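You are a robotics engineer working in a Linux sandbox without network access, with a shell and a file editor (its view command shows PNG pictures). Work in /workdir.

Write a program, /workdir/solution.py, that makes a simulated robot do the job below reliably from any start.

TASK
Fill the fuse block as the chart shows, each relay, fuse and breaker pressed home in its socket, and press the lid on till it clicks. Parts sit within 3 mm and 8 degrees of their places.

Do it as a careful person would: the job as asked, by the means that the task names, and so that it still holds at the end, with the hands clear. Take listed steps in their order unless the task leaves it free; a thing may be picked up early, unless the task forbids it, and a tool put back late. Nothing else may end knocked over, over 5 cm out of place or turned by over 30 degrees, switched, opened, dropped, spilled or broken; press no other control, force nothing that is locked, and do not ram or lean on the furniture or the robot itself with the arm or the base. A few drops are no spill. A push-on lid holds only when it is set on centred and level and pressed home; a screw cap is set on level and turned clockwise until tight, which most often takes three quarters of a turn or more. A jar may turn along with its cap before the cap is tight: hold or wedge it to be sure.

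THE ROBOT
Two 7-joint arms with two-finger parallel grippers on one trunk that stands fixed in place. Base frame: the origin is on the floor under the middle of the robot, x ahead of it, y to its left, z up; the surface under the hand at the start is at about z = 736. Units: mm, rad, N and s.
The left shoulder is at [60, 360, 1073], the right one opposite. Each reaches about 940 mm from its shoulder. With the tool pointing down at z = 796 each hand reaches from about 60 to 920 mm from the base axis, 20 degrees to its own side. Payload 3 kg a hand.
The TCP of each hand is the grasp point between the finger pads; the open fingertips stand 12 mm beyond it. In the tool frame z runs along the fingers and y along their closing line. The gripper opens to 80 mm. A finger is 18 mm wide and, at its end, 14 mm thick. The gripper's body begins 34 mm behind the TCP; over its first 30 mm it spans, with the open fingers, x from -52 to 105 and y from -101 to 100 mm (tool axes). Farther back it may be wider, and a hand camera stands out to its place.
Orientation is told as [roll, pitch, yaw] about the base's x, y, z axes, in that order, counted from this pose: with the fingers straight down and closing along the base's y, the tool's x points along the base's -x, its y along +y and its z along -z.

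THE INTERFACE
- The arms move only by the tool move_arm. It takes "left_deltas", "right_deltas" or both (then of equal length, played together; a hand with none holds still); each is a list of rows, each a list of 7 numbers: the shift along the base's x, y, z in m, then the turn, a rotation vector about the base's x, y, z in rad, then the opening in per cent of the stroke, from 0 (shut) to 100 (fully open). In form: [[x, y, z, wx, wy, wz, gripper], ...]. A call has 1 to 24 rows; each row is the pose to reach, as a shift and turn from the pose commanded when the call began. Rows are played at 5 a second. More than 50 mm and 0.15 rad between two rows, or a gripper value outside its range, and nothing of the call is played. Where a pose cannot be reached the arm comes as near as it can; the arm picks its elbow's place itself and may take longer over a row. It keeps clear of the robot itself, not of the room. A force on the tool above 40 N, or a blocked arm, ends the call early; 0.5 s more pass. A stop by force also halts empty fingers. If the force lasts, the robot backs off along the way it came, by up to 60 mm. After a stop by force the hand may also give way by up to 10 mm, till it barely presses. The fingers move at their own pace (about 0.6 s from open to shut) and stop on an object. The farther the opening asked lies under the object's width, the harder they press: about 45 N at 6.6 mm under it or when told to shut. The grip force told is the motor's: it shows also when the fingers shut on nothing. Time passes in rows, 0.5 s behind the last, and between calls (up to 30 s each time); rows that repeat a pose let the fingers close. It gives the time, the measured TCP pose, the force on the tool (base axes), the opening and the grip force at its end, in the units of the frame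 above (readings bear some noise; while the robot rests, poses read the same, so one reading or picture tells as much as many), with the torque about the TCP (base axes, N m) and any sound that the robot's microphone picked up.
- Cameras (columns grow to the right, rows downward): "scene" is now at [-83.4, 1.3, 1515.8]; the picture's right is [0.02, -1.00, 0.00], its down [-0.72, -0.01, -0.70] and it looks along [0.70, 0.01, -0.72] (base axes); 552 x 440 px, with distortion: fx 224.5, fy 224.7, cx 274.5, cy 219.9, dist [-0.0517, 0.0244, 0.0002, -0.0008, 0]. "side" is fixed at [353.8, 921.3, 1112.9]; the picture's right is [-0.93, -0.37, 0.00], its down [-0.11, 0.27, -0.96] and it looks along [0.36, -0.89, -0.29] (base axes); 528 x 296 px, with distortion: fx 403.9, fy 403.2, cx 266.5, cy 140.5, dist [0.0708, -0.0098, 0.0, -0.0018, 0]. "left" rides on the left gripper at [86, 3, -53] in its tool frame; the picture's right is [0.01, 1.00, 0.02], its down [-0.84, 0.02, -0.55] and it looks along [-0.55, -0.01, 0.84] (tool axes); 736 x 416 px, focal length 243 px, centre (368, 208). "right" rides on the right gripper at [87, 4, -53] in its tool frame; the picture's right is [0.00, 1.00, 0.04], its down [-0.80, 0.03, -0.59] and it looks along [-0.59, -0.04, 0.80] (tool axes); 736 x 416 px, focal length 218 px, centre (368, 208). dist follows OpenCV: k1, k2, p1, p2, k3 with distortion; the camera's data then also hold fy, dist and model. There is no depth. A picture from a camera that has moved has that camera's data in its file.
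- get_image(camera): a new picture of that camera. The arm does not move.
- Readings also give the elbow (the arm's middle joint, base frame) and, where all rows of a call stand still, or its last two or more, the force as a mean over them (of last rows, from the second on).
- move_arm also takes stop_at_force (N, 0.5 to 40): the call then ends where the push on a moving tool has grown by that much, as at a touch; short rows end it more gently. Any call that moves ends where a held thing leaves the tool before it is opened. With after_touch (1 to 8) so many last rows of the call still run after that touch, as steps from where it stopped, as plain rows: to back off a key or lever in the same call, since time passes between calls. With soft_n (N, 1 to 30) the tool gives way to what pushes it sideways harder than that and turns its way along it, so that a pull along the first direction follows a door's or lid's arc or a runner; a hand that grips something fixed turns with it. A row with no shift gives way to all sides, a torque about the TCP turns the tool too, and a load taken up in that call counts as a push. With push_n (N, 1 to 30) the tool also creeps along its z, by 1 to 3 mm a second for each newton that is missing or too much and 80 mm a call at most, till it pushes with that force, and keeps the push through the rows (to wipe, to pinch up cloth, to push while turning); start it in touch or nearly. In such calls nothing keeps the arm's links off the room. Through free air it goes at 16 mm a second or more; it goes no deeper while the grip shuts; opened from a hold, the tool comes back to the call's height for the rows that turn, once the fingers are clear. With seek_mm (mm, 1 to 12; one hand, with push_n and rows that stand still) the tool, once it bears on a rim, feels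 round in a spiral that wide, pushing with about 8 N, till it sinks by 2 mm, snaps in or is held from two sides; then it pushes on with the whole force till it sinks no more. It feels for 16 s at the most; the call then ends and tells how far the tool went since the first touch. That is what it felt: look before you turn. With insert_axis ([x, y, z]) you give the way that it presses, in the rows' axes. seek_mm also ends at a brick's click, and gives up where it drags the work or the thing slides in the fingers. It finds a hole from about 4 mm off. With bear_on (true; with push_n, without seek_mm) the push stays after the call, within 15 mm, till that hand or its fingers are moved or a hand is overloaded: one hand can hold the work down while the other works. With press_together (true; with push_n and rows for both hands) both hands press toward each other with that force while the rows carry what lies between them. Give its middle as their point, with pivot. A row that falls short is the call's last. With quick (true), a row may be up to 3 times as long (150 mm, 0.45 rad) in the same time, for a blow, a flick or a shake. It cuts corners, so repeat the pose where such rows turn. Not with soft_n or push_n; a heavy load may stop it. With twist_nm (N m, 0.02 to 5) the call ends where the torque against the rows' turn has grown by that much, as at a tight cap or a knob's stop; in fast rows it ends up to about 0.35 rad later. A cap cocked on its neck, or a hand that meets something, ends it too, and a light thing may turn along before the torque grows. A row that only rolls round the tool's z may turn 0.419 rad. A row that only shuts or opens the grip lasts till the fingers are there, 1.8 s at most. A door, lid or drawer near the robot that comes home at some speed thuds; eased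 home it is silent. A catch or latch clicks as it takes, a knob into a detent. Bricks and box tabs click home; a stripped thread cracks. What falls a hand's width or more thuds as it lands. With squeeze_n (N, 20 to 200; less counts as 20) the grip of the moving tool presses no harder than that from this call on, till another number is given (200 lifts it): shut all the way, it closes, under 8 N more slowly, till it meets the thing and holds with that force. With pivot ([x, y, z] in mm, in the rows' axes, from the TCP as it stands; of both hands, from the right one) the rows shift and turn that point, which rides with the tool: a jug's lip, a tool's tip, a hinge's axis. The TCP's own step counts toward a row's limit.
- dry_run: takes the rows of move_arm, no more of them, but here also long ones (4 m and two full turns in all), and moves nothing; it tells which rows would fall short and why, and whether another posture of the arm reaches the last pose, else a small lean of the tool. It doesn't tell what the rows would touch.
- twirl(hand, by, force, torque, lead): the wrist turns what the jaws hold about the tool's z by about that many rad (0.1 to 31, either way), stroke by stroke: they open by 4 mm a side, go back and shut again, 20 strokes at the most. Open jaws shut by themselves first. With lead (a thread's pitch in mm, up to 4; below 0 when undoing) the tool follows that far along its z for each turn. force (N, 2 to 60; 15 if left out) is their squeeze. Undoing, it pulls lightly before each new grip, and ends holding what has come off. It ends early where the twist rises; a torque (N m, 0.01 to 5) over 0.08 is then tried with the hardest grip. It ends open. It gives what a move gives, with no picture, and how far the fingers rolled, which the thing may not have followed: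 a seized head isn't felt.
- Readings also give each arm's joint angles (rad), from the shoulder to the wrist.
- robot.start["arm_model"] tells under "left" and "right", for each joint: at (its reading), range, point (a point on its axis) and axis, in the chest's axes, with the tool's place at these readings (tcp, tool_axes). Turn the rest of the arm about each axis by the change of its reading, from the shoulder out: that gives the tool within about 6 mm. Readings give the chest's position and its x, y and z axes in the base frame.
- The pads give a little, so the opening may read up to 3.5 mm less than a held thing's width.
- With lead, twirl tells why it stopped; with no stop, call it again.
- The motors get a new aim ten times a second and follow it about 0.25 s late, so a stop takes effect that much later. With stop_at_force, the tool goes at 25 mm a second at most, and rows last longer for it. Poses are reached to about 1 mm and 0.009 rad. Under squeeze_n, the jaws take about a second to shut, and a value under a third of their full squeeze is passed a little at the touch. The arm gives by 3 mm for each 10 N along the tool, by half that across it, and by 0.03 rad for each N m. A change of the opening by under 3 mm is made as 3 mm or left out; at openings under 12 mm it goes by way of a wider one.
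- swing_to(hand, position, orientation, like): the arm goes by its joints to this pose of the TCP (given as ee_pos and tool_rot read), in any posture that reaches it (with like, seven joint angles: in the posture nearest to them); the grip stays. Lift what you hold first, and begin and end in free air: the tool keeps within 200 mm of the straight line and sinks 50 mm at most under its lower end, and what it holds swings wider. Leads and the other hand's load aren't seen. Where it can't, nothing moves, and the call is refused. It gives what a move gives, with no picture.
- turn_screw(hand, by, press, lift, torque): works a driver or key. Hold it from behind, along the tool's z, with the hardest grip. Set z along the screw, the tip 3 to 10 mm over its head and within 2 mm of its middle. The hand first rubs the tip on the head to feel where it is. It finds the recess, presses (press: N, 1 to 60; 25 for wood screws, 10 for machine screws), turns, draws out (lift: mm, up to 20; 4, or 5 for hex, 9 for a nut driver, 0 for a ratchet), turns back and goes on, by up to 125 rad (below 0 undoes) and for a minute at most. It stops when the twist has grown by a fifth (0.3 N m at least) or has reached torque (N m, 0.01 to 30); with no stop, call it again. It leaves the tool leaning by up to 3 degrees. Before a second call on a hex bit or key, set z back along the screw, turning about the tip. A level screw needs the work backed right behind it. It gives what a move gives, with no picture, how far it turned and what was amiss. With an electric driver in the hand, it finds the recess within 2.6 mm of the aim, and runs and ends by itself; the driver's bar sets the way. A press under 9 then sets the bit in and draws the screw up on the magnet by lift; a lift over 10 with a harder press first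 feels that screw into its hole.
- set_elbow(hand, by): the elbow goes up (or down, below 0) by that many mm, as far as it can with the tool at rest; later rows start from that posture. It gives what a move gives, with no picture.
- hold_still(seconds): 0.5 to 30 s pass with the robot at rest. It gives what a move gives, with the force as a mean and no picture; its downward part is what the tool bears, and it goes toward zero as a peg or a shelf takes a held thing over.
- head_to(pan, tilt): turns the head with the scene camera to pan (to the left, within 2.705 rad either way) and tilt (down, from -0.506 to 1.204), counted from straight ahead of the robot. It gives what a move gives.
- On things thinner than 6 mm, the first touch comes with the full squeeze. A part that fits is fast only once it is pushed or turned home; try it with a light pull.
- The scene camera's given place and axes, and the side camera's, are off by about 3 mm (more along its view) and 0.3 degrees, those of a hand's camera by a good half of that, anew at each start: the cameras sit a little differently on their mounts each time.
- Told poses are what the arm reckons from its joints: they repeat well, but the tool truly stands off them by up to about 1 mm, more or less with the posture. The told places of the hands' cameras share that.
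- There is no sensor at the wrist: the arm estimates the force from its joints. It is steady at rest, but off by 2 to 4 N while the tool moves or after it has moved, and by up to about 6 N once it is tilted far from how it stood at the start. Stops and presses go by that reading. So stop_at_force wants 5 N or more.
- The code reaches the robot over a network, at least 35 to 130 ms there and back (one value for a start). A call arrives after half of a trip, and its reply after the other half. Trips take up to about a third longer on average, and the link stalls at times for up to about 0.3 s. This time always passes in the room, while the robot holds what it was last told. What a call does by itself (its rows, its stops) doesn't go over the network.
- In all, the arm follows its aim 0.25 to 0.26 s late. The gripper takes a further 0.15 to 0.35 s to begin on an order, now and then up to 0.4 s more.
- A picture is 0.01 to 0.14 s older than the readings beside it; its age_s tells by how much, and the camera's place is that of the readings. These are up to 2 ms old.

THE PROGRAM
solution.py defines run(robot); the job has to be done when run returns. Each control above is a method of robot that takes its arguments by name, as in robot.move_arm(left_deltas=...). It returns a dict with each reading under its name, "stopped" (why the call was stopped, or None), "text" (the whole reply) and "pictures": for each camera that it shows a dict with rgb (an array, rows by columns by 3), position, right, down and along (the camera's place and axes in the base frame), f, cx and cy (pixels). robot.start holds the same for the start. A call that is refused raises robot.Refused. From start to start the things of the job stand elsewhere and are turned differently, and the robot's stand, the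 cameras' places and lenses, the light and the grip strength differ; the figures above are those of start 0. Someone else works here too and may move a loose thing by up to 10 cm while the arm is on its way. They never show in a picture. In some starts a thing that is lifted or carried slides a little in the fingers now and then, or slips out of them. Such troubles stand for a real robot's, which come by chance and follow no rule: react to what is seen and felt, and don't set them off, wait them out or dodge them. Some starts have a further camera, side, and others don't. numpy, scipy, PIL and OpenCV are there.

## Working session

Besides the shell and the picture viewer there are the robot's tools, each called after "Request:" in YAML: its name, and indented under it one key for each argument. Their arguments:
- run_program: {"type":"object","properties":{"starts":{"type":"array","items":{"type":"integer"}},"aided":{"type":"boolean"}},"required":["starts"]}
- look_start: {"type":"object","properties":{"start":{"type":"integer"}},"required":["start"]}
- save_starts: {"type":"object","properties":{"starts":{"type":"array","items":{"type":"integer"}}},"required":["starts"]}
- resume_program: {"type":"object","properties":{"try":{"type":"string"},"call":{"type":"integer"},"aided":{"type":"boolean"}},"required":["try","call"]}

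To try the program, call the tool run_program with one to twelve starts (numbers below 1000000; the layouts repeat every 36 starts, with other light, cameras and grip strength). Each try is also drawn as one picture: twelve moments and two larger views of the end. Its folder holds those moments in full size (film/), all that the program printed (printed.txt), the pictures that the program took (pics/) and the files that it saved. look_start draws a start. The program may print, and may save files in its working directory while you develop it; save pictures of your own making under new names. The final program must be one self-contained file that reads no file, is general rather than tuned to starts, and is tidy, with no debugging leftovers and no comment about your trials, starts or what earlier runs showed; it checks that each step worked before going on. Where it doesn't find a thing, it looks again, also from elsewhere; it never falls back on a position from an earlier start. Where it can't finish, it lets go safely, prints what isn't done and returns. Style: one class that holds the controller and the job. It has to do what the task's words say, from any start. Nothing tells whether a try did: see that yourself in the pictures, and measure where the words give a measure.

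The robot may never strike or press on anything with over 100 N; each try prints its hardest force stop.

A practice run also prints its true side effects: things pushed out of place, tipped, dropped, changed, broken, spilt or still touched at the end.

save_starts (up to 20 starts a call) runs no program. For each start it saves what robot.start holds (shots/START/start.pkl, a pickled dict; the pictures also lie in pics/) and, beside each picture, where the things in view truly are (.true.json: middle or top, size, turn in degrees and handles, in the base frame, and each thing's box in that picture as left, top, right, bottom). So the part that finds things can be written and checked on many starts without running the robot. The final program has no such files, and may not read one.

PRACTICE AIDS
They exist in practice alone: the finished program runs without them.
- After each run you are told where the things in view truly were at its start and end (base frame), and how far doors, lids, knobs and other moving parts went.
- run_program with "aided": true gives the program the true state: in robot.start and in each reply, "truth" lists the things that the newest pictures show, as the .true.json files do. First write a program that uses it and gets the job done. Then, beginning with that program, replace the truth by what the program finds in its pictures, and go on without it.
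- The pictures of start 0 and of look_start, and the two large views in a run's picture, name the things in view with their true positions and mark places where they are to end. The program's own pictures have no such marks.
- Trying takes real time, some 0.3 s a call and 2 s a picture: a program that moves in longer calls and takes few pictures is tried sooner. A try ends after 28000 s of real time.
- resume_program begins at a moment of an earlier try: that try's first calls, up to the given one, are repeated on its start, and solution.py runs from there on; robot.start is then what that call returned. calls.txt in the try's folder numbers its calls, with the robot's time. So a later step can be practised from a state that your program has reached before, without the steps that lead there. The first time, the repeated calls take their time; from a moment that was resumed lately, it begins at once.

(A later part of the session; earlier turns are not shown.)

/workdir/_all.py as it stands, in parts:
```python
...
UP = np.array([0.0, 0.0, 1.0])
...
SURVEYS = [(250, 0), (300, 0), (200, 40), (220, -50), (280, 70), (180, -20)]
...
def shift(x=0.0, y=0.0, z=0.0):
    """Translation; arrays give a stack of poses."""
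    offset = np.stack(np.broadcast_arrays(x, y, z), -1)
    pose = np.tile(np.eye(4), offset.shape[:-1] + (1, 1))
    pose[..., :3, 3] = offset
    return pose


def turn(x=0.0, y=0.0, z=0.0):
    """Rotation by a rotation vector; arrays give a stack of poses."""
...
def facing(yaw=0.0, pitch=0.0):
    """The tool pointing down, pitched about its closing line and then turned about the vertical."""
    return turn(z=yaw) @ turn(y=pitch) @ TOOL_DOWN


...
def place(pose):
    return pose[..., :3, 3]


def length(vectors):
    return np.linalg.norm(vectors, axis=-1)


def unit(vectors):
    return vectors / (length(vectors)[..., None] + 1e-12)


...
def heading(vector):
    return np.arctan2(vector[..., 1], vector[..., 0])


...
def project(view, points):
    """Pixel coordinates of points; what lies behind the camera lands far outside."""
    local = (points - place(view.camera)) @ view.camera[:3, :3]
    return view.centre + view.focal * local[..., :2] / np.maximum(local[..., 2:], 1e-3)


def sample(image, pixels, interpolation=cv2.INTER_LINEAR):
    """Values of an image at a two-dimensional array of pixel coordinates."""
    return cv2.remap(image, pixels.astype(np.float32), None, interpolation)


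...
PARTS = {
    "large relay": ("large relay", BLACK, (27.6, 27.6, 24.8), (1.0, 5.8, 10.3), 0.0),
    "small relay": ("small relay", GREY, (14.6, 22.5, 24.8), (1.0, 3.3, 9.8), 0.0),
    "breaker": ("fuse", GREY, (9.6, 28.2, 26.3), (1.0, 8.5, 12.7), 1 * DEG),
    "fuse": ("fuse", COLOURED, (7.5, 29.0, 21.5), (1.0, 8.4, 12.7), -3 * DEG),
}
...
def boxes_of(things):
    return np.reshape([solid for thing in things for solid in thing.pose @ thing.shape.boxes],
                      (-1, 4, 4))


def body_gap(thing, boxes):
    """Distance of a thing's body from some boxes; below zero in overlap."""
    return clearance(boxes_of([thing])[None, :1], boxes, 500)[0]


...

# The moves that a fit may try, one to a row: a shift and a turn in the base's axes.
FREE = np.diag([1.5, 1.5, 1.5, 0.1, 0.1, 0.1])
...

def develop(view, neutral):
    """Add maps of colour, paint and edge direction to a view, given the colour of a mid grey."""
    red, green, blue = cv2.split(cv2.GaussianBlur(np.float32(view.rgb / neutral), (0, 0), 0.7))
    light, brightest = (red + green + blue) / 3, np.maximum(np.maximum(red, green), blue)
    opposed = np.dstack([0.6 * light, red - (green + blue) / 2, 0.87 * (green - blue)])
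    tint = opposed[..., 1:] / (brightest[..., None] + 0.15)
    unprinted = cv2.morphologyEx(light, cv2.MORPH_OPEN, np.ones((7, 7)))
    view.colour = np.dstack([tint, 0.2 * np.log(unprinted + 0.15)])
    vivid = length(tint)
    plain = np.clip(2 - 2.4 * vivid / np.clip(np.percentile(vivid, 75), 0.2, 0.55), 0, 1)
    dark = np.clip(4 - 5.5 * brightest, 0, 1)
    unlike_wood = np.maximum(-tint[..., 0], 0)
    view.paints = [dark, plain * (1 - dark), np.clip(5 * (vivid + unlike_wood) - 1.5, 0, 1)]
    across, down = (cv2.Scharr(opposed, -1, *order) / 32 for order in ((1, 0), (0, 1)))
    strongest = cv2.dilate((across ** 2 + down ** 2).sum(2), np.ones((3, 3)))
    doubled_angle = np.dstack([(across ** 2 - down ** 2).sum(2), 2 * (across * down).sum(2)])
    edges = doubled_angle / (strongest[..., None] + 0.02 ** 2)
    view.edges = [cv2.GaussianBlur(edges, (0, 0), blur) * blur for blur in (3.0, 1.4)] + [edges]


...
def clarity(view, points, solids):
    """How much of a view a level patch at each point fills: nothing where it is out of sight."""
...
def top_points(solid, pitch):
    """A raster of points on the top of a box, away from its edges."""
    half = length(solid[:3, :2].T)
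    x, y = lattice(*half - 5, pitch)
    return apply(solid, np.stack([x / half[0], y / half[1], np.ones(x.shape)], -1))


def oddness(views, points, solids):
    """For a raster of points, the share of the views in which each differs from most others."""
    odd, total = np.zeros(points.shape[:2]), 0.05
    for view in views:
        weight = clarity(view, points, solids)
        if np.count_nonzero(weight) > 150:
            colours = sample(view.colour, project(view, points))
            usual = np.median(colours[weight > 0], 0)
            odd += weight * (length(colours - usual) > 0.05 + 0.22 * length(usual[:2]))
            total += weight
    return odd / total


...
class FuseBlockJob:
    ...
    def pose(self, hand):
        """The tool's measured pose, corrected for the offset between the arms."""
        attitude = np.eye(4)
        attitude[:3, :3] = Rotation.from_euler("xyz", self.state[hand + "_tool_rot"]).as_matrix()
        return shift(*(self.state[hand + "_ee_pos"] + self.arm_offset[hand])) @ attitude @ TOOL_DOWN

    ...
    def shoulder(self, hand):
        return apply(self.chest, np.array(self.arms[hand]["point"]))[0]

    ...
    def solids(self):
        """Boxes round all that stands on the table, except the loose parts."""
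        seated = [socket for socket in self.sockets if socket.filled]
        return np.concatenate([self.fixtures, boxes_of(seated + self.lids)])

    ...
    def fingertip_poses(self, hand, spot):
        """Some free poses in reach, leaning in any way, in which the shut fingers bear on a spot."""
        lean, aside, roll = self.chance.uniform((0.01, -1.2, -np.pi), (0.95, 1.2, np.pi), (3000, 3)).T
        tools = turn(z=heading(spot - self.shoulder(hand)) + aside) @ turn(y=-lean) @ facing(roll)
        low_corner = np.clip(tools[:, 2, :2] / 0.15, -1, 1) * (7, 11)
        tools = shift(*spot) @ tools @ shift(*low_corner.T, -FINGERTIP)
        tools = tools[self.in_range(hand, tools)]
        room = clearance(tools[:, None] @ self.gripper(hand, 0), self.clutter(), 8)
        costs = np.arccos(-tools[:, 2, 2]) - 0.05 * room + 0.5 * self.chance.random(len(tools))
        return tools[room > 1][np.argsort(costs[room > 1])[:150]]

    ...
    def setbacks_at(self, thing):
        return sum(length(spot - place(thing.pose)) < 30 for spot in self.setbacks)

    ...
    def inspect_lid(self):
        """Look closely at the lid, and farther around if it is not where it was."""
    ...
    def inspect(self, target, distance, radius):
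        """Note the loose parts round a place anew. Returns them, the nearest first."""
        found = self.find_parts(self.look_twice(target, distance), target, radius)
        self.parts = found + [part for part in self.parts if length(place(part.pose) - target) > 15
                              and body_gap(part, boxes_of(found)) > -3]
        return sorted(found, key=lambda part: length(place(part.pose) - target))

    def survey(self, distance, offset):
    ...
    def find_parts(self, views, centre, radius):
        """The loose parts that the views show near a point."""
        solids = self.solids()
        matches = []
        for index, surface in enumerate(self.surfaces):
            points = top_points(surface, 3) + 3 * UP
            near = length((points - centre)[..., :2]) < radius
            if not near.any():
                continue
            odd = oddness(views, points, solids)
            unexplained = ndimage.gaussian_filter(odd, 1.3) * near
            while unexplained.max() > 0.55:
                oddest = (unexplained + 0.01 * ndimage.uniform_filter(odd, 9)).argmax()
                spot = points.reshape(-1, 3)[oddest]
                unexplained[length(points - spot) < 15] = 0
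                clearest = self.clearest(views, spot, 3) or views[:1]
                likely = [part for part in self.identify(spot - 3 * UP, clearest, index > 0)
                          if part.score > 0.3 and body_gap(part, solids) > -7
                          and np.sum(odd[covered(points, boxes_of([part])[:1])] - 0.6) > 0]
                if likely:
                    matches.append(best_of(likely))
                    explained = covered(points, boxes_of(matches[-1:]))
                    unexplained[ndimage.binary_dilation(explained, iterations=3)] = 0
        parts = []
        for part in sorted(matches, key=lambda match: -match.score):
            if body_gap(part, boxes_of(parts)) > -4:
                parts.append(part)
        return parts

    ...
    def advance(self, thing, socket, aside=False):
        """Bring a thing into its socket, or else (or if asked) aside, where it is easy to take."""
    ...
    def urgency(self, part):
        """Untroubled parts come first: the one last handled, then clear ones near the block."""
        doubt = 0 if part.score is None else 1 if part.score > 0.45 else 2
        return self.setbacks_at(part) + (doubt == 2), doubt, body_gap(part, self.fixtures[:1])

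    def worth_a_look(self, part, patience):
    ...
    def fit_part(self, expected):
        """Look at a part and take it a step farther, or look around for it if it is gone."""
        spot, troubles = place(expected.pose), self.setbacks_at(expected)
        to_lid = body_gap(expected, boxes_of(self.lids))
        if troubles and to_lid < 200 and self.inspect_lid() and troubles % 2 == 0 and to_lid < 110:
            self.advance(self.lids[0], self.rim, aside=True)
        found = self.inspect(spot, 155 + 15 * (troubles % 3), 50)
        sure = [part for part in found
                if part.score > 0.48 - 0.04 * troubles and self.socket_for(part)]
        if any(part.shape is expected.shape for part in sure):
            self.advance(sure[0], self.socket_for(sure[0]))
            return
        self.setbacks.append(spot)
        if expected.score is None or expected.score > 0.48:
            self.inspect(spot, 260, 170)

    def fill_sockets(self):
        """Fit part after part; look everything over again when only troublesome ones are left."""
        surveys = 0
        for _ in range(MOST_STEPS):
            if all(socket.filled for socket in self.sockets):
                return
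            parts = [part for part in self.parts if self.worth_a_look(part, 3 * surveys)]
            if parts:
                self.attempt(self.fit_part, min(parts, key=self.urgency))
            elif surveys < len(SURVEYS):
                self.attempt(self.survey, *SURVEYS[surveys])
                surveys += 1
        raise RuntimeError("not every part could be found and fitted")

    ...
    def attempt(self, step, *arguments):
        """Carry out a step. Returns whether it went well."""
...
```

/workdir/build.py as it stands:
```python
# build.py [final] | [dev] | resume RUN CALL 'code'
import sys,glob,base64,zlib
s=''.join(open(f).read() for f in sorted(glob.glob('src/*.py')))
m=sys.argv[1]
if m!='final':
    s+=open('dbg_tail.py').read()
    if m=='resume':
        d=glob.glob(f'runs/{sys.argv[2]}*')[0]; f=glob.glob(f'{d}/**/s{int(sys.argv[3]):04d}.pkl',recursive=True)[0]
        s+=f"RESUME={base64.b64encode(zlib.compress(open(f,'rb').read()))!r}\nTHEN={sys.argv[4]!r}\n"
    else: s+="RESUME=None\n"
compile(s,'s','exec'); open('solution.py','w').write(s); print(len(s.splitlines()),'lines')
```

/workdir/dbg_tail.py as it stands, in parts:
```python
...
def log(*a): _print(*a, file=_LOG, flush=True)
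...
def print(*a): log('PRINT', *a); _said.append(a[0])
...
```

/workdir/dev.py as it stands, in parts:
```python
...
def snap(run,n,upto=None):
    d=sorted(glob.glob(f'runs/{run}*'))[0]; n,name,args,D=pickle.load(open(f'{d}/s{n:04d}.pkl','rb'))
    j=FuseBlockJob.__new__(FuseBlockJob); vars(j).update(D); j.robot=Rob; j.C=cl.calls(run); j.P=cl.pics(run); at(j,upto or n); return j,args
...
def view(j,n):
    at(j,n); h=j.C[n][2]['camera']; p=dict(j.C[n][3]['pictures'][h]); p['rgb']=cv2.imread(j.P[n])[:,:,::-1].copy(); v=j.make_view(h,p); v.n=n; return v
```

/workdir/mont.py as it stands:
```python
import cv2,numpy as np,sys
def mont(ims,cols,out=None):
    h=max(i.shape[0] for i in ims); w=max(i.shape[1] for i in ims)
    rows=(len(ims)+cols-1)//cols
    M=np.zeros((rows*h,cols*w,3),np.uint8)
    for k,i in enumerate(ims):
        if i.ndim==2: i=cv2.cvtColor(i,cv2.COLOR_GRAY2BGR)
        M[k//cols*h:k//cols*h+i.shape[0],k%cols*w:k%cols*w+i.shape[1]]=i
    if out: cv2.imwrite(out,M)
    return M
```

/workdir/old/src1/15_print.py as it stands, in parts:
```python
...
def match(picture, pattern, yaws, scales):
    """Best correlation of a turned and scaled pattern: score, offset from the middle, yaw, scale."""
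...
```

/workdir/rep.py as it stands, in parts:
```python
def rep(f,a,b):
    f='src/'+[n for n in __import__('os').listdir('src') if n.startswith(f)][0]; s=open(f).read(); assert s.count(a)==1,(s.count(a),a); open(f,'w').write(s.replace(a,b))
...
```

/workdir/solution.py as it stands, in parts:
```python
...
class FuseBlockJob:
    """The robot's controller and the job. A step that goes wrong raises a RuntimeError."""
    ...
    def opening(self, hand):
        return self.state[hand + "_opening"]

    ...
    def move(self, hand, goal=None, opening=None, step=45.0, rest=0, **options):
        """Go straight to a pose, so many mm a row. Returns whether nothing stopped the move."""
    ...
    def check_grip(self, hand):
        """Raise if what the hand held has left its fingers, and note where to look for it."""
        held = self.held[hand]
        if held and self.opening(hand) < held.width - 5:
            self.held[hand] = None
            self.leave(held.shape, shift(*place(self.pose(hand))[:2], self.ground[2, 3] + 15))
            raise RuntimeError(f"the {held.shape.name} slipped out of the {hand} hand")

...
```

```bash
cd /workdir && cat top.py; cat > t22.py <<'E'
from dev import *
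j,a=snap('025_start35',69)
V=[view(j,k) for k in sorted(j.P) if 0<k<70 and j.C[k][1]=='get_image' and k not in (45,48)]
print(len(V))
c=np.array([522.,-242,742])
for v in V:
    w=clarity(v,c[None],j.solids())[0]
    if w>0:
        pts=top_points(j.surfaces[0],3)+3*UP; W=clarity(v,pts,j.solids()); col=sample(v.colour,project(v,pts)); us=np.median(col[W>0],0)
        d=col[W>0]-us
        print(v.n,round(w,2),us,sample(v.colour,project(v,(c+[0,-4,0])[None,None]))[0,0]-us,'thr',round(0.05+0.22*length(us[:2]),2), 'mad',np.percentile(np.abs(d@np.array([[*unit(us[:2]),0],[-unit(us[:2])[1],unit(us[:2])[0],0],[0,0,1]]).T),85,axis=0))
E
python t22.py; grep -n "advance <lid\|lay_down" runs/025_start35/log.txt | cut -c1-150 | head
```

```text
from dev import *
def top(j,extra=(),c=None,z=1.0,n=640):
    im=np.full((n,n,3),255,np.uint8); c=place(j.ground) if c is None else c
    K=np.array(list(product((-1,1),repeat=3)))
    for B,col in [(j.solids(),(90,90,90)),(boxes_of(j.parts),(200,80,0))]+[(e,(0,0,255) if i==0 else (0,160,0)) for i,e in enumerate(extra)]:
        for b in B:
            P=apply(b,K); u=np.c_[n/2-(P[:,1]-c[1])*z,n/2-(P[:,0]-c[0])*z].astype(int)
            for a in range(8):
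                for d in(1,2,4):
                    if a&d==0: cv2.line(im,tuple(u[a].tolist()),tuple(u[a|d].tolist()),col,1)
    return im
30
33 0.18 [0.38 0.3  0.04] [ 0.12 -0.03 -0.01] thr 0.16 mad [0.04 0.02 0.04]
35 0.18 [0.37 0.3  0.06] [ 0.13 -0.04 -0.02] thr 0.15 mad [0.04 0.02 0.04]
61 0.54 [0.36 0.29 0.07] [ 0.14 -0.03 -0.01] thr 0.15 mad [0.02 0.02 0.02]
63 0.78 [0.36 0.29 0.06] [ 0.09 -0.04  0.01] thr 0.15 mad [0.03 0.02 0.02]
67 0.39 [0.36 0.29 0.06] [ 0.19  0.02 -0.01] thr 0.15 mad [0.04 0.02 0.04]
45:   182 #90   lay_down left <large relay [716.6 149.3 790. ] ax[0.0, 0.0, 1.0] hue 46/0.04>
87:   348 #179   lay_down right <fuse [731.1  10.8 788.4] ax[0.0, 0.0, 1.0] hue 55/0.81>
130:   508 #266   lay_down left <breaker [641.2  47.5 790.7] ax[0.0, 0.0, 1.0] hue -138/0.06>
298:  1140 #605   lay_down left <breaker [645.2   3.1 790.7] ax[0.0, 0.0, 1.0] hue -137/0.05>
332:  1283 #676  advance <lid [ 817.1 -130.4  759.2] ax[0.0, 0.0, 1.0] score=0.58> <lid [681.9  77.2 790.2] ax[0.0, 0.0, 1.0]>
335:  1295 #682   lay_down right <lid [681.9  77.2 790.2] ax[0.0, 0.0, 1.0]>
```

```bash
cd /workdir && cat cl.py | head -20; cat ds.py; ls data | tr '\n' ' '; ls runs | tr '\n' ' '
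```

```text
import pickle,glob,sys
def calls(run):
    f=open(sorted(glob.glob(f'runs/{run}*'))[0]+'/calls.pkl','rb'); o={}
    while True:
        try: c=pickle.load(f); o[c[0]]=c
        except EOFError: return o
if __name__=='__main__':
    C=calls(sys.argv[1]); h=sys.argv[4] if len(sys.argv)>4 else None
    for n in range(int(sys.argv[2]),int(sys.argv[3])+1):
        _,name,k,r=C[n]; hand=h or k.get('hand') or k.get('camera') or ('left' if 'left_deltas' in k else 'right')
        if name=='get_image': print(n,name,k); continue
        print(n,name,hand,{a:b for a,b in k.items() if not a.endswith('deltas') and a not in('hand','position','orientation','like')},r['t'],r[hand+'_ee_pos'],r[hand+'_tool_rot'],'F',r[hand+'_wrist_force'],'o',r[hand+'_opening'],{a[-40:]:str(b)[-160:] for a,b in r.items() if b and not a.startswith(('left_','right_','chest','head')) and a not in('t','text','pictures','truth') and 'joints allow' not in a})
def pics(run):
    d=sorted(glob.glob(f'runs/{run}*'))[0]; C=calls(run)
    fs=sorted([f for f in glob.glob(d+'/pics/*.png') if not f.split('/')[-1].startswith('000_')],key=lambda f:int(f.split('/')[-1].split('_')[0]))
    ns=[n for n in C if C[n][1]=='get_image']
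    return dict(zip(ns,fs[len(fs)-len(ns):]))
import pickle,glob,cv2,numpy as np
from mont import mont
def load(s):
    log,truth,arms=pickle.load(open(f'data/{s}.pkl','rb'))[:3]
    for e in log: e[3]['rgb']=cv2.imdecode(e[3]['rgb'],1)
    return log,truth,arms
10.cal 10.pkl 16.pkl 19.pkl 2.cal 2.pkl 23.cal 23.pkl 25.cal 25.pkl 3.pkl blk.pkl w0.pkl w1.pkl w10.pkl w11.pkl w12.pkl w13.pkl w14.pkl w15.pkl w16.pkl w17.pkl w18.pkl w19.pkl w2.pkl w20.pkl w21.pkl w22.pkl w23.pkl w24.pkl w25.pkl w26.pkl w27.pkl w28.pkl w29.pkl w3.pkl w30.pkl w31.pkl w32.pkl w33.pkl w34.pkl w35.pkl w4.pkl w5.pkl w6.pkl w7.pkl w8.pkl w9.pkl 003_start0 004_start0 005_start0 006_start0 007_start0 008_start0 009_start0 010_start0 012_start16 012_start19 012_start23 012_start3 013_start10 013_start2 013_start23 013_start25 014_start0 015_start0 016_start0 017_start0 017_start1 017_start4 017_start5 018_start0 018_start10 018_start25 018_start33 018_start34 018_start5 018_start7 018_start8 019_start25 019_start33 019_start34 019_start5 019_start7 019_start8 020_start25 020_start33 020_start5 020_start6 021_start5 022_start5 023_start25 023_start33 023_start34 023_start4 023_start5 023_start7 023_start8 024_start25 025_start14 025_start21 025_start22 025_start24 025_start25 025_start29 025_start35 025_start9 
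```

```bash
cd /workdir && cat > t23.py <<'E'
from dev import *
def first_survey(run):
    d='runs/'+run; L=open(d+'/log.txt').read().splitlines()
    n=int([l for l in L if ' find_lid ' in l][0].split('#')[1].split()[0])
    j,a=snap(run,n); ns=[k for k in sorted(j.P) if k<=n]; ns=ns[:10]+ns[-10:]
    V=[view(j,k) for k in ns]; T={}
    for k in ns:
        for t in j.C[k][3].get('truth',[]):
            if 'centre' in t and any(p in t['name'] for p in PARTS) and not any(p in t['name'] for p in('lid','holder','block','chart')): T[tuple(np.round(np.array(t['centre'])/4))]=t
    return j,V,list(T.values())
def odd2(views, points, solids, fs):
    odd, total = np.zeros((len(fs),)+points.shape[:2]), 0.05; th=[]
    for view in views:
        weight = clarity(view, points, solids)
        if np.count_nonzero(weight) > 150:
            colours = sample(view.colour, project(view, points))
            usual = np.median(colours[weight > 0], 0); d=length(colours - usual)
            t=[f(d[weight>0],usual) for f in fs]; th.append(t)
            odd += weight * (d > np.array(t)[:,None,None]); total += weight
    return odd / total, np.median(th,0)
if __name__=='__main__':
  fs=[lambda d,u:0.05+0.22*length(u[:2]), lambda d,u:0.05+0.1*length(u[:2]), lambda d,u:0.03+2*np.median(d)]
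  ims=[]
  for d in sorted(glob.glob('runs/02[035]_*')+glob.glob('runs/019*')):
    run=d[5:]; j,V,T=first_survey(run); pts=top_points(j.surfaces[0],3)+3*UP
    O,th=odd2(V,pts,j.solids(),fs); C=np.array([t['centre'] for t in T if t['centre'][2]<j.ground[2,3]+18])
    D=length(pts[:,:,None,:2]-C[:,:2]); s=''
    for o in O:
        g=ndimage.gaussian_filter(o,1.3)
        s+=f" | {min(o[D[...,i]<11].mean() for i in range(len(C))):.2f} {((g>0.55)&(D.min(2)>35)).sum():5d}"
    print(run,th,s)
    if run in('025_start35','025_start25','025_start29'): ims.append(np.vstack(list(O)))
  cv2.imwrite('v/a.png',np.uint8(np.hstack(ims)*255))
E
python t23.py
```

```text
Traceback (most recent call last):
  File "/workdir/t23.py", line 25, in <module>
    run=d[5:]; j,V,T=first_survey(run); pts=top_points(j.surfaces[0],3)+3*UP
                     ~~~~~~~~~~~~^^^^^
  File "/workdir/t23.py", line 4, in first_survey
    n=int([l for l in L if ' find_lid ' in l][0].split('#')[1].split()[0])
          ~~~~~~~~~~~~~~~~~~~~~~~~~~~~~~~~~~~^^^
IndexError: list index out of range
```

View /workdir/v/a.png

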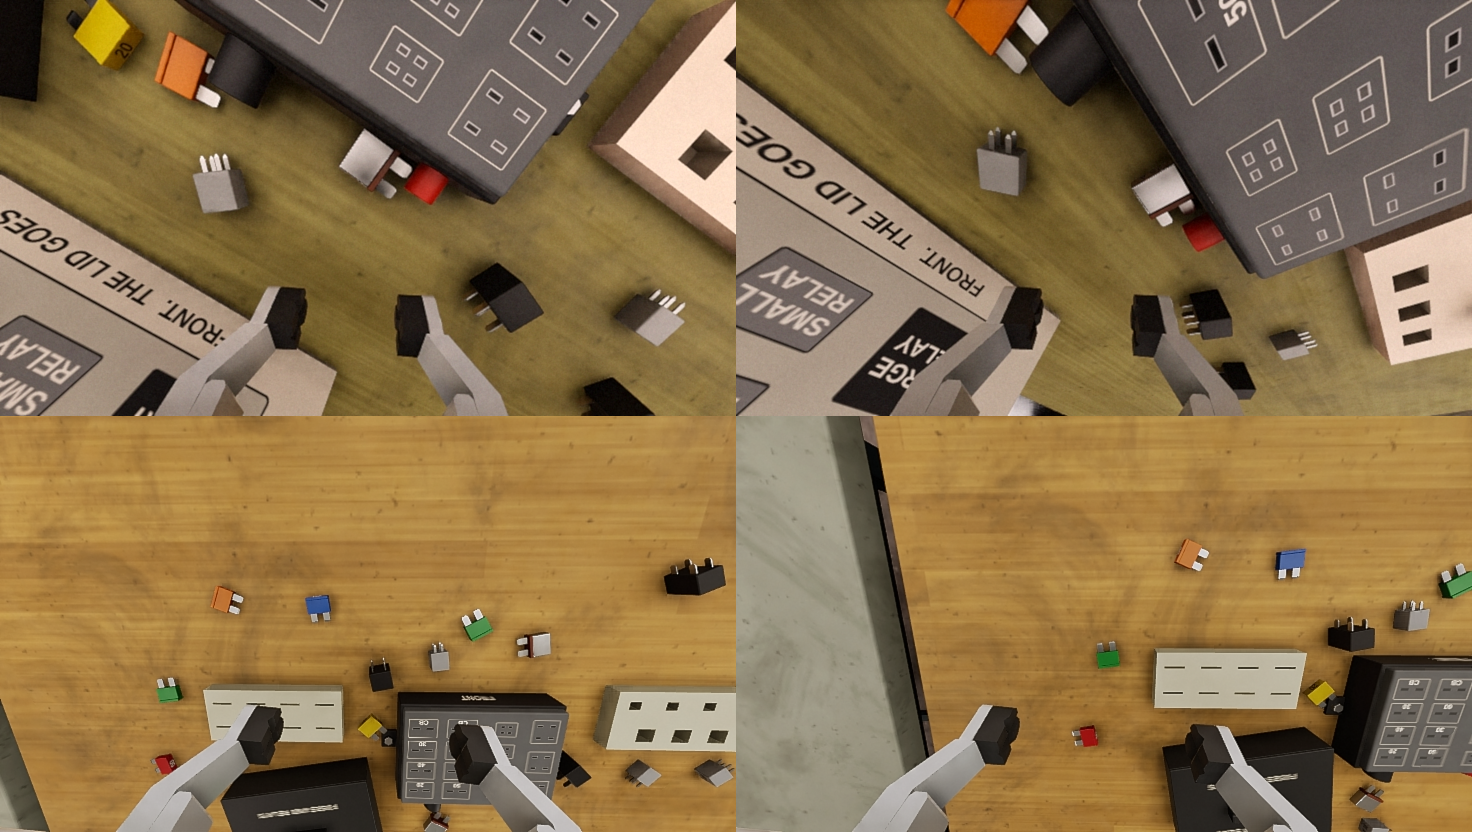

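```bash
cd /workdir && sed -i "s|^    run=d\[5:\]; j,V,T|    if ' find_lid ' not in open(d+'/log.txt').read(): continue\n    run=d[5:]; j,V,T|" t23.py && python t23.py
```

```text
019_start33 [0.13 0.09 0.08]  | 0.86   758 | 0.92  1975 | 0.94  2261
019_start34 [0.13 0.09 0.07]  | 0.88   196 | 0.91   742 | 0.95  1316
019_start5 [0.12 0.08 0.07]  | 0.89   266 | 0.89   898 | 0.89  1135
019_start7 [0.11 0.08 0.07]  | 0.88   362 | 0.94  1137 | 0.96  1257
019_start8 [0.14 0.09 0.08]  | 0.88   169 | 0.94   765 | 0.96  1245
020_start25 [0.14 0.09 0.08]  | 0.94   136 | 0.96  1321 | 0.96  1621
020_start33 [0.13 0.09 0.08]  | 0.87   755 | 0.92  1911 | 0.92  2291
020_start5 [0.12 0.08 0.07]  | 0.89   272 | 0.93   915 | 0.94  1120
020_start6 [0.14 0.09 0.08]  | 0.89   339 | 0.96  1331 | 0.96  1729
023_start25 [0.14 0.09 0.08]  | 0.95   138 | 0.97  1338 | 0.97  1669
023_start33 [0.13 0.09 0.08]  | 0.86   811 | 0.90  1967 | 0.92  2308
023_start34 [0.13 0.09 0.07]  | 0.91   213 | 0.94   841 | 0.95  1431
023_start4 [0.15 0.1  0.08]  | 0.92   376 | 0.95  1525 | 0.95  2154
023_start5 [0.12 0.08 0.07]  | 0.89   423 | 0.89  1011 | 0.93  1213
023_start7 [0.11 0.08 0.07]  | 0.91   349 | 0.95  1078 | 0.96  1258
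023_start8 [0.15 0.09 0.08]  | 0.90   135 | 0.95   705 | 0.97  1153
025_start14 [0.13 0.08 0.07]  | 0.86   108 | 0.90   757 | 0.90  1091
025_start21 [0.13 0.08 0.08]  | 0.96   443 | 0.96  1571 | 0.96  1976
025_start22 [0.13 0.08 0.07]  | 0.80   107 | 0.86   816 | 0.86  1279
025_start24 [0.15 0.09 0.09]  | 0.55   202 | 0.94  1006 | 0.97  1287
025_start25 [0.14 0.09 0.08]  | 0.94   118 | 0.96  1320 | 0.97  1620
025_start29 [0.14 0.09 0.08]  | 0.86   763 | 0.95  1491 | 0.95  1702
025_start35 [0.16 0.1  0.08]  | 0.43   118 | 0.85   904 | 0.96  1434
025_start9 [0.12 0.08 0.07]  | 0.88   337 | 0.94  1304 | 0.96  1595
```

View /workdir/v/a.png

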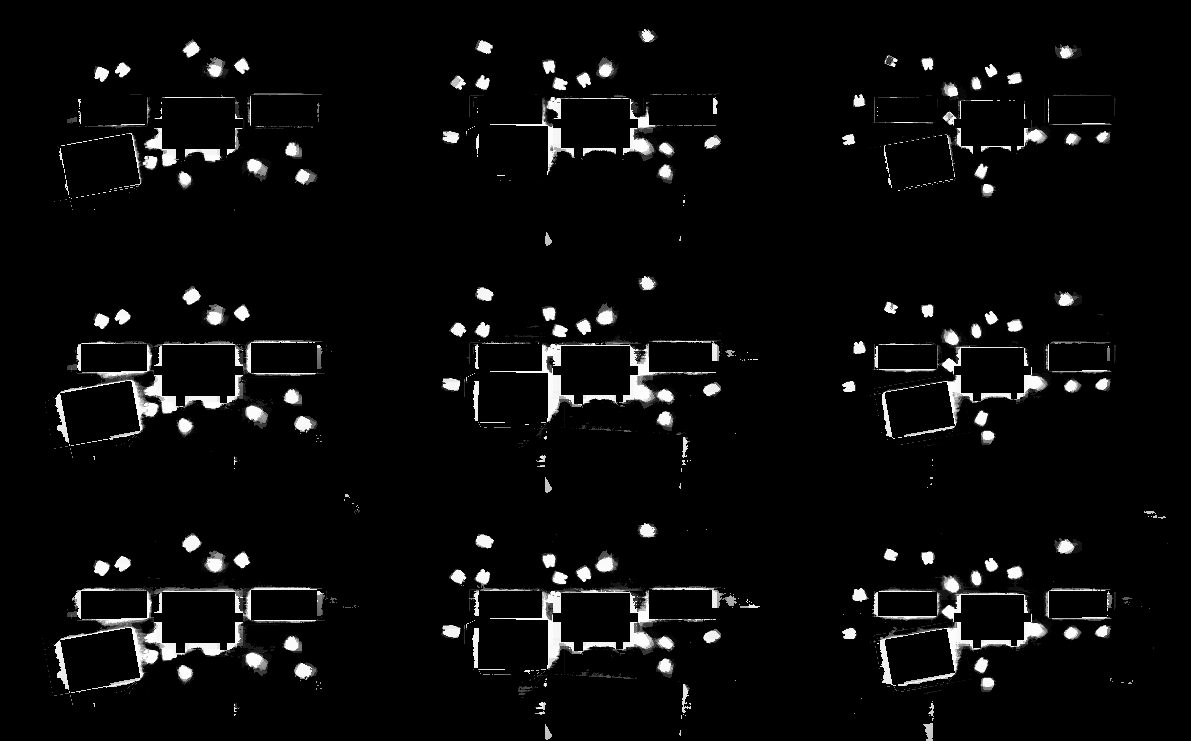

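```bash
cd /workdir && cat > t24.py <<'E'
from t23 import *
def odd3(views, points, solids, fs):
    odd, total = np.zeros((len(fs),)+points.shape[:2]), 0.05
    for view in views:
        weight = clarity(view, points, solids)
        if np.count_nonzero(weight) > 150:
            colours = sample(view.colour, project(view, points))
            usual = np.median(colours[weight > 0], 0)
            d=(colours-usual)@turn(z=heading(usual))[:3,:3]
            odd += weight * np.array([f(d,length(usual[:2])) for f in fs]); total += weight
    return odd / total
fs=[lambda d,u:length(d)>0.05+0.22*u,
    lambda d,u:length(d*(1,1+3*u,1))>0.05+0.22*u,
    lambda d,u:length(d*(1,1+3*u,1)+(0.12*u,0,0))>0.05+0.22*u,
    lambda d,u:length(d*(1,1+3*u,1)+(0.15*u,0,0.06*u))>0.05+0.2*u]
ims=[]
for d in sorted(glob.glob('runs/02[35]_*')+glob.glob('runs/020_start6')):
    run=d[5:]; j,V,T=first_survey(run); pts=top_points(j.surfaces[0],3)+3*UP
    O=odd3(V,pts,j.solids(),fs); C=np.array([t['centre'] for t in T if t['centre'][2]<j.ground[2,3]+18])
    D=length(pts[:,:,None,:2]-C[:,:2]); s=''
    for o in O:
        g=ndimage.gaussian_filter(o,1.3)
        s+=f" | {min(o[D[...,i]<11].mean() for i in range(len(C))):.2f} {((g>0.55)&(D.min(2)>35)).sum():5d}"
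    print(run,s)
E
python t24.py
```

```text
020_start6  | 0.89   339 | 0.95   377 | 0.93   482 | 0.92   375
023_start25  | 0.95   138 | 0.95   238 | 0.96   627 | 0.96   641
023_start33  | 0.86   811 | 0.87   878 | 0.87  1018 | 0.85   823
023_start34  | 0.91   213 | 0.91   239 | 0.90   419 | 0.90   407
023_start4  | 0.92   376 | 0.95   448 | 0.95   689 | 0.94   641
023_start5  | 0.89   423 | 0.89   437 | 0.89   595 | 0.89   559
023_start7  | 0.91   349 | 0.91   399 | 0.90   615 | 0.89   554
023_start8  | 0.90   135 | 0.94   155 | 0.94   378 | 0.94   425
025_start14  | 0.86   108 | 0.89   130 | 0.90   307 | 0.89   284
025_start21  | 0.96   443 | 0.96   521 | 0.96  1070 | 0.96  1126
025_start22  | 0.80   107 | 0.86   133 | 0.86   267 | 0.86   230
025_start24  | 0.55   202 | 0.95   270 | 0.94   561 | 0.94   688
025_start25  | 0.94   118 | 0.94   235 | 0.95   612 | 0.96   632
025_start29  | 0.86   763 | 0.95   970 | 0.93  1376 | 0.95  1604
025_start35  | 0.43   118 | 0.93   201 | 0.90   582 | 0.90   699
025_start9  | 0.88   337 | 0.92   373 | 0.91   674 | 0.91   606
```

```bash
cd /workdir && cat rep.py && cp -r src old/src4 && cat > e4.py <<'E'
from rep import *
rep('20_vision','''    """For a raster of points, the share of the views in which each differs from most others."""''',
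'''    """For a raster of points, the share of the views in which each differs from most others.

    On a vivid surface a change of hue counts most, since shadows change the rest.
    """''')
rep('20_vision','''            odd += weight * (length(colours - usual) > 0.05 + 0.22 * length(usual[:2]))
''','''            vivid = length(usual[:2])
            change = (colours - usual * (0.95, 0.95, 1)) @ turn(z=heading(usual))[:3, :3]
            odd += weight * (length(change * (1, 1 + 3 * vivid, 1)) > 0.05 + 0.22 * vivid)
''')
rep('40_plan','''        """Some free poses in reach, leaning in any way, in which the shut fingers bear on a spot."""
        lean, aside, roll = self.chance.uniform((0.01, -1.2, -np.pi), (0.95, 1.2, np.pi), (3000, 3)).T
        tools = turn(z=heading(spot - self.shoulder(hand)) + aside) @ turn(y=-lean) @ facing(roll)
''','''        """Some free poses in reach, leaning in any way, with the shut fingertips on a spot."""
        lean, aside, roll = self.chance.uniform((0.01, -1, -np.pi), (0.95, 1, np.pi), (5000, 3)).T
        bearing = heading(spot - self.shoulder(hand)) + aside + (np.pi - 1) * aside ** 5
        tools = turn(z=bearing) @ turn(y=-lean) @ facing(roll)
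''')
rep('50_look','''        self.parts = found + [part for part in self.parts if length(place(part.pose) - target) > 15
                              and body_gap(part, boxes_of(found)) > -3]
''','''        self.parts = found + [
            part for part in self.parts if body_gap(part, boxes_of(found)) > -3
            and length(place(part.pose) - target) > (40 if doubtful(part) else 15)]
''')
rep('20_vision','''def develop(''','''def doubtful(thing):
    """Whether a thing is known only from a poor match."""
    return thing.score is not None and thing.score < CLEAR_MATCH


def develop(''')
rep('20_vision','''# The moves that a fit may try''','''CLEAR_MATCH = 0.47
# The moves that a fit may try''')
rep('70_job','''        doubt = 0 if part.score is None else 1 if part.score > 0.45 else 2
        return self.setbacks_at(part) + (doubt == 2), doubt, body_gap(part, self.fixtures[:1])
''','''        return (self.setbacks_at(part) + doubtful(part), doubtful(part), part.score is not None,
                body_gap(part, self.fixtures[:1]))
''')
rep('70_job','part.score > 0.48 - 0.04 * troubles','part.score > CLEAR_MATCH - 0.035 * troubles')
rep('70_job','if expected.score is None or expected.score > 0.48:','if not doubtful(expected):')
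rep('70_job','''            elif surveys < len(SURVEYS):
''','''            elif surveys < len(SURVEYS):
                if surveys == len(SURVEYS) - 2:
                    self.attempt(self.uncover)
''')
rep('70_job','''    def fill_sockets(self):''','''    def uncover(self):
        """Move the lid aside, in case it hides a part."""
        if self.lids and self.inspect_lid():
            self.advance(self.lids[0], self.rim, aside=True)

    def fill_sockets(self):''')
rep('50_look','enumerate(self.surfaces):','enumerate(self.surfaces + list(boxes_of(self.lids)[:1])):')
E
python e4.py && cat > t25.py <<'E'
from t23 import *
for d in sorted(glob.glob('runs/02[35]_*'))[int(sys.argv[1])::2]:
    run=d[5:]; j,V,T=first_survey(run); t0=time.time(); F=j.find_parts(V,place(j.ground),np.inf)
    C=np.array([t['centre'] for t in T]); ok=set(); ph=[]; sc=[]
    for p in F:
        D=length(C-place(p.pose@shift(z=-p.shape.travel/2))); i=D.argmin()
        if D[i]<8 and p.shape.name in T[i]['name']: ok.add(i); sc.append(p.score)
        else: ph.append((p.shape.name[0],round(float(p.score),2),int(D[i]),int(p.pose[2,3]-j.ground[2,3])))
    print(run,len(T),'missed',[T[i]['name'] for i in range(len(T)) if i not in ok],'low %.2f'%min(sc),'phantoms',ph,round(time.time()-t0),flush=True)
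E
(python t25.py 0 > /tmp/a0 & python t25.py 1 > /tmp/a1; wait; cat /tmp/a0 /tmp/a1)
```

```text
def rep(f,a,b):
    f='src/'+[n for n in __import__('os').listdir('src') if n.startswith(f)][0]; s=open(f).read(); assert s.count(a)==1,(s.count(a),a); open(f,'w').write(s.replace(a,b))
def cut(f,a,b,new):
    f='src/'+[n for n in __import__('os').listdir('src') if n.startswith(f)][0]; s=open(f).read(); assert s.count(a)==1,(s.count(a),a); i=s.index(a); j=s.index(b,i+1) if b else len(s); open(f,'w').write(s[:i]+new+s[j:])
023_start25 15 missed [] low 0.45 phantoms [] 63
023_start34 15 missed [] low 0.53 phantoms [] 37
023_start5 15 missed [] low 0.42 phantoms [] 31
023_start8 15 missed ['circuit breaker'] low 0.41 phantoms [('s', 0.38, 8, 8)] 38
025_start21 15 missed [] low 0.42 phantoms [] 55
025_start24 15 missed [] low 0.41 phantoms [('f', 0.39, 91, 11), ('f', 0.33, 59, 26)] 52
025_start29 15 missed [] low 0.34 phantoms [('f', 0.38, 102, 23), ('f', 0.34, 37, 23), ('b', 0.34, 135, 33), ('f', 0.33, 119, 10), ('f', 0.33, 45, 23), ('f', 0.32, 104, 10), ('f', 0.3, 90, 24)] 60
025_start9 15 missed [] low 0.46 phantoms [] 31
023_start33 15 missed [] low 0.49 phantoms [('b', 0.39, 125, 31), ('l', 0.35, 109, 13), ('s', 0.34, 108, 25)] 60
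023_start4 15 missed [] low 0.55 phantoms [('f', 0.38, 46, 13), ('f', 0.36, 50, 10)] 52
023_start7 15 missed ['circuit breaker'] low 0.43 phantoms [('s', 0.52, 11, 8)] 57
025_start14 15 missed [] low 0.33 phantoms [] 37
025_start22 15 missed [] low 0.44 phantoms [] 41
025_start25 15 missed [] low 0.37 phantoms [] 61
025_start35 15 missed ['circuit breaker'] low 0.50 phantoms [('s', 0.39, 9, 7), ('f', 0.35, 70, 9)] 36
```

```bash
cd /workdir && cat > sab_tail.py <<'E'
_enter = FuseBlockJob.enter
_rng = np.random.default_rng(); _count = [0]
def _drop(j, hand, socket, goal):
    filled = [s for s in j.sockets if s.filled]
    if len(filled) >= 6 and socket.shape.name != 'lid' and _count[0] < 4 and _rng.random() < 0.45:
        _count[0] += 1
        to = place(filled[_rng.integers(len(filled))].pose) - place(socket.pose) + _rng.uniform(-22, 22, 3)
        j.move(hand, shift(*to[:2]) @ j.pose(hand))
        log('DROP', socket.shape.name, place(j.pose(hand)))
        j.move(hand, opening=j.opening(hand) + 8); j.move(hand, opening=0); j.check_grip(hand)
    return _enter(j, hand, socket, goal)
FuseBlockJob.enter = _drop
SURVEYS = SURVEYS[:3]
E
python build.py dev && cat sab_tail.py >> solution.py && timeout 500 python smoke.py 020_start6 250 | tail -3; grep "PRINT\|Traceback\|Error" /tmp/smoke/log.txt | head -5; rm -rf runs/00[3-9]* runs/01[0-8]*/pics
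```

```text
1595 lines
smoke ended
PRINT Setback: the chart is not in sight.
```

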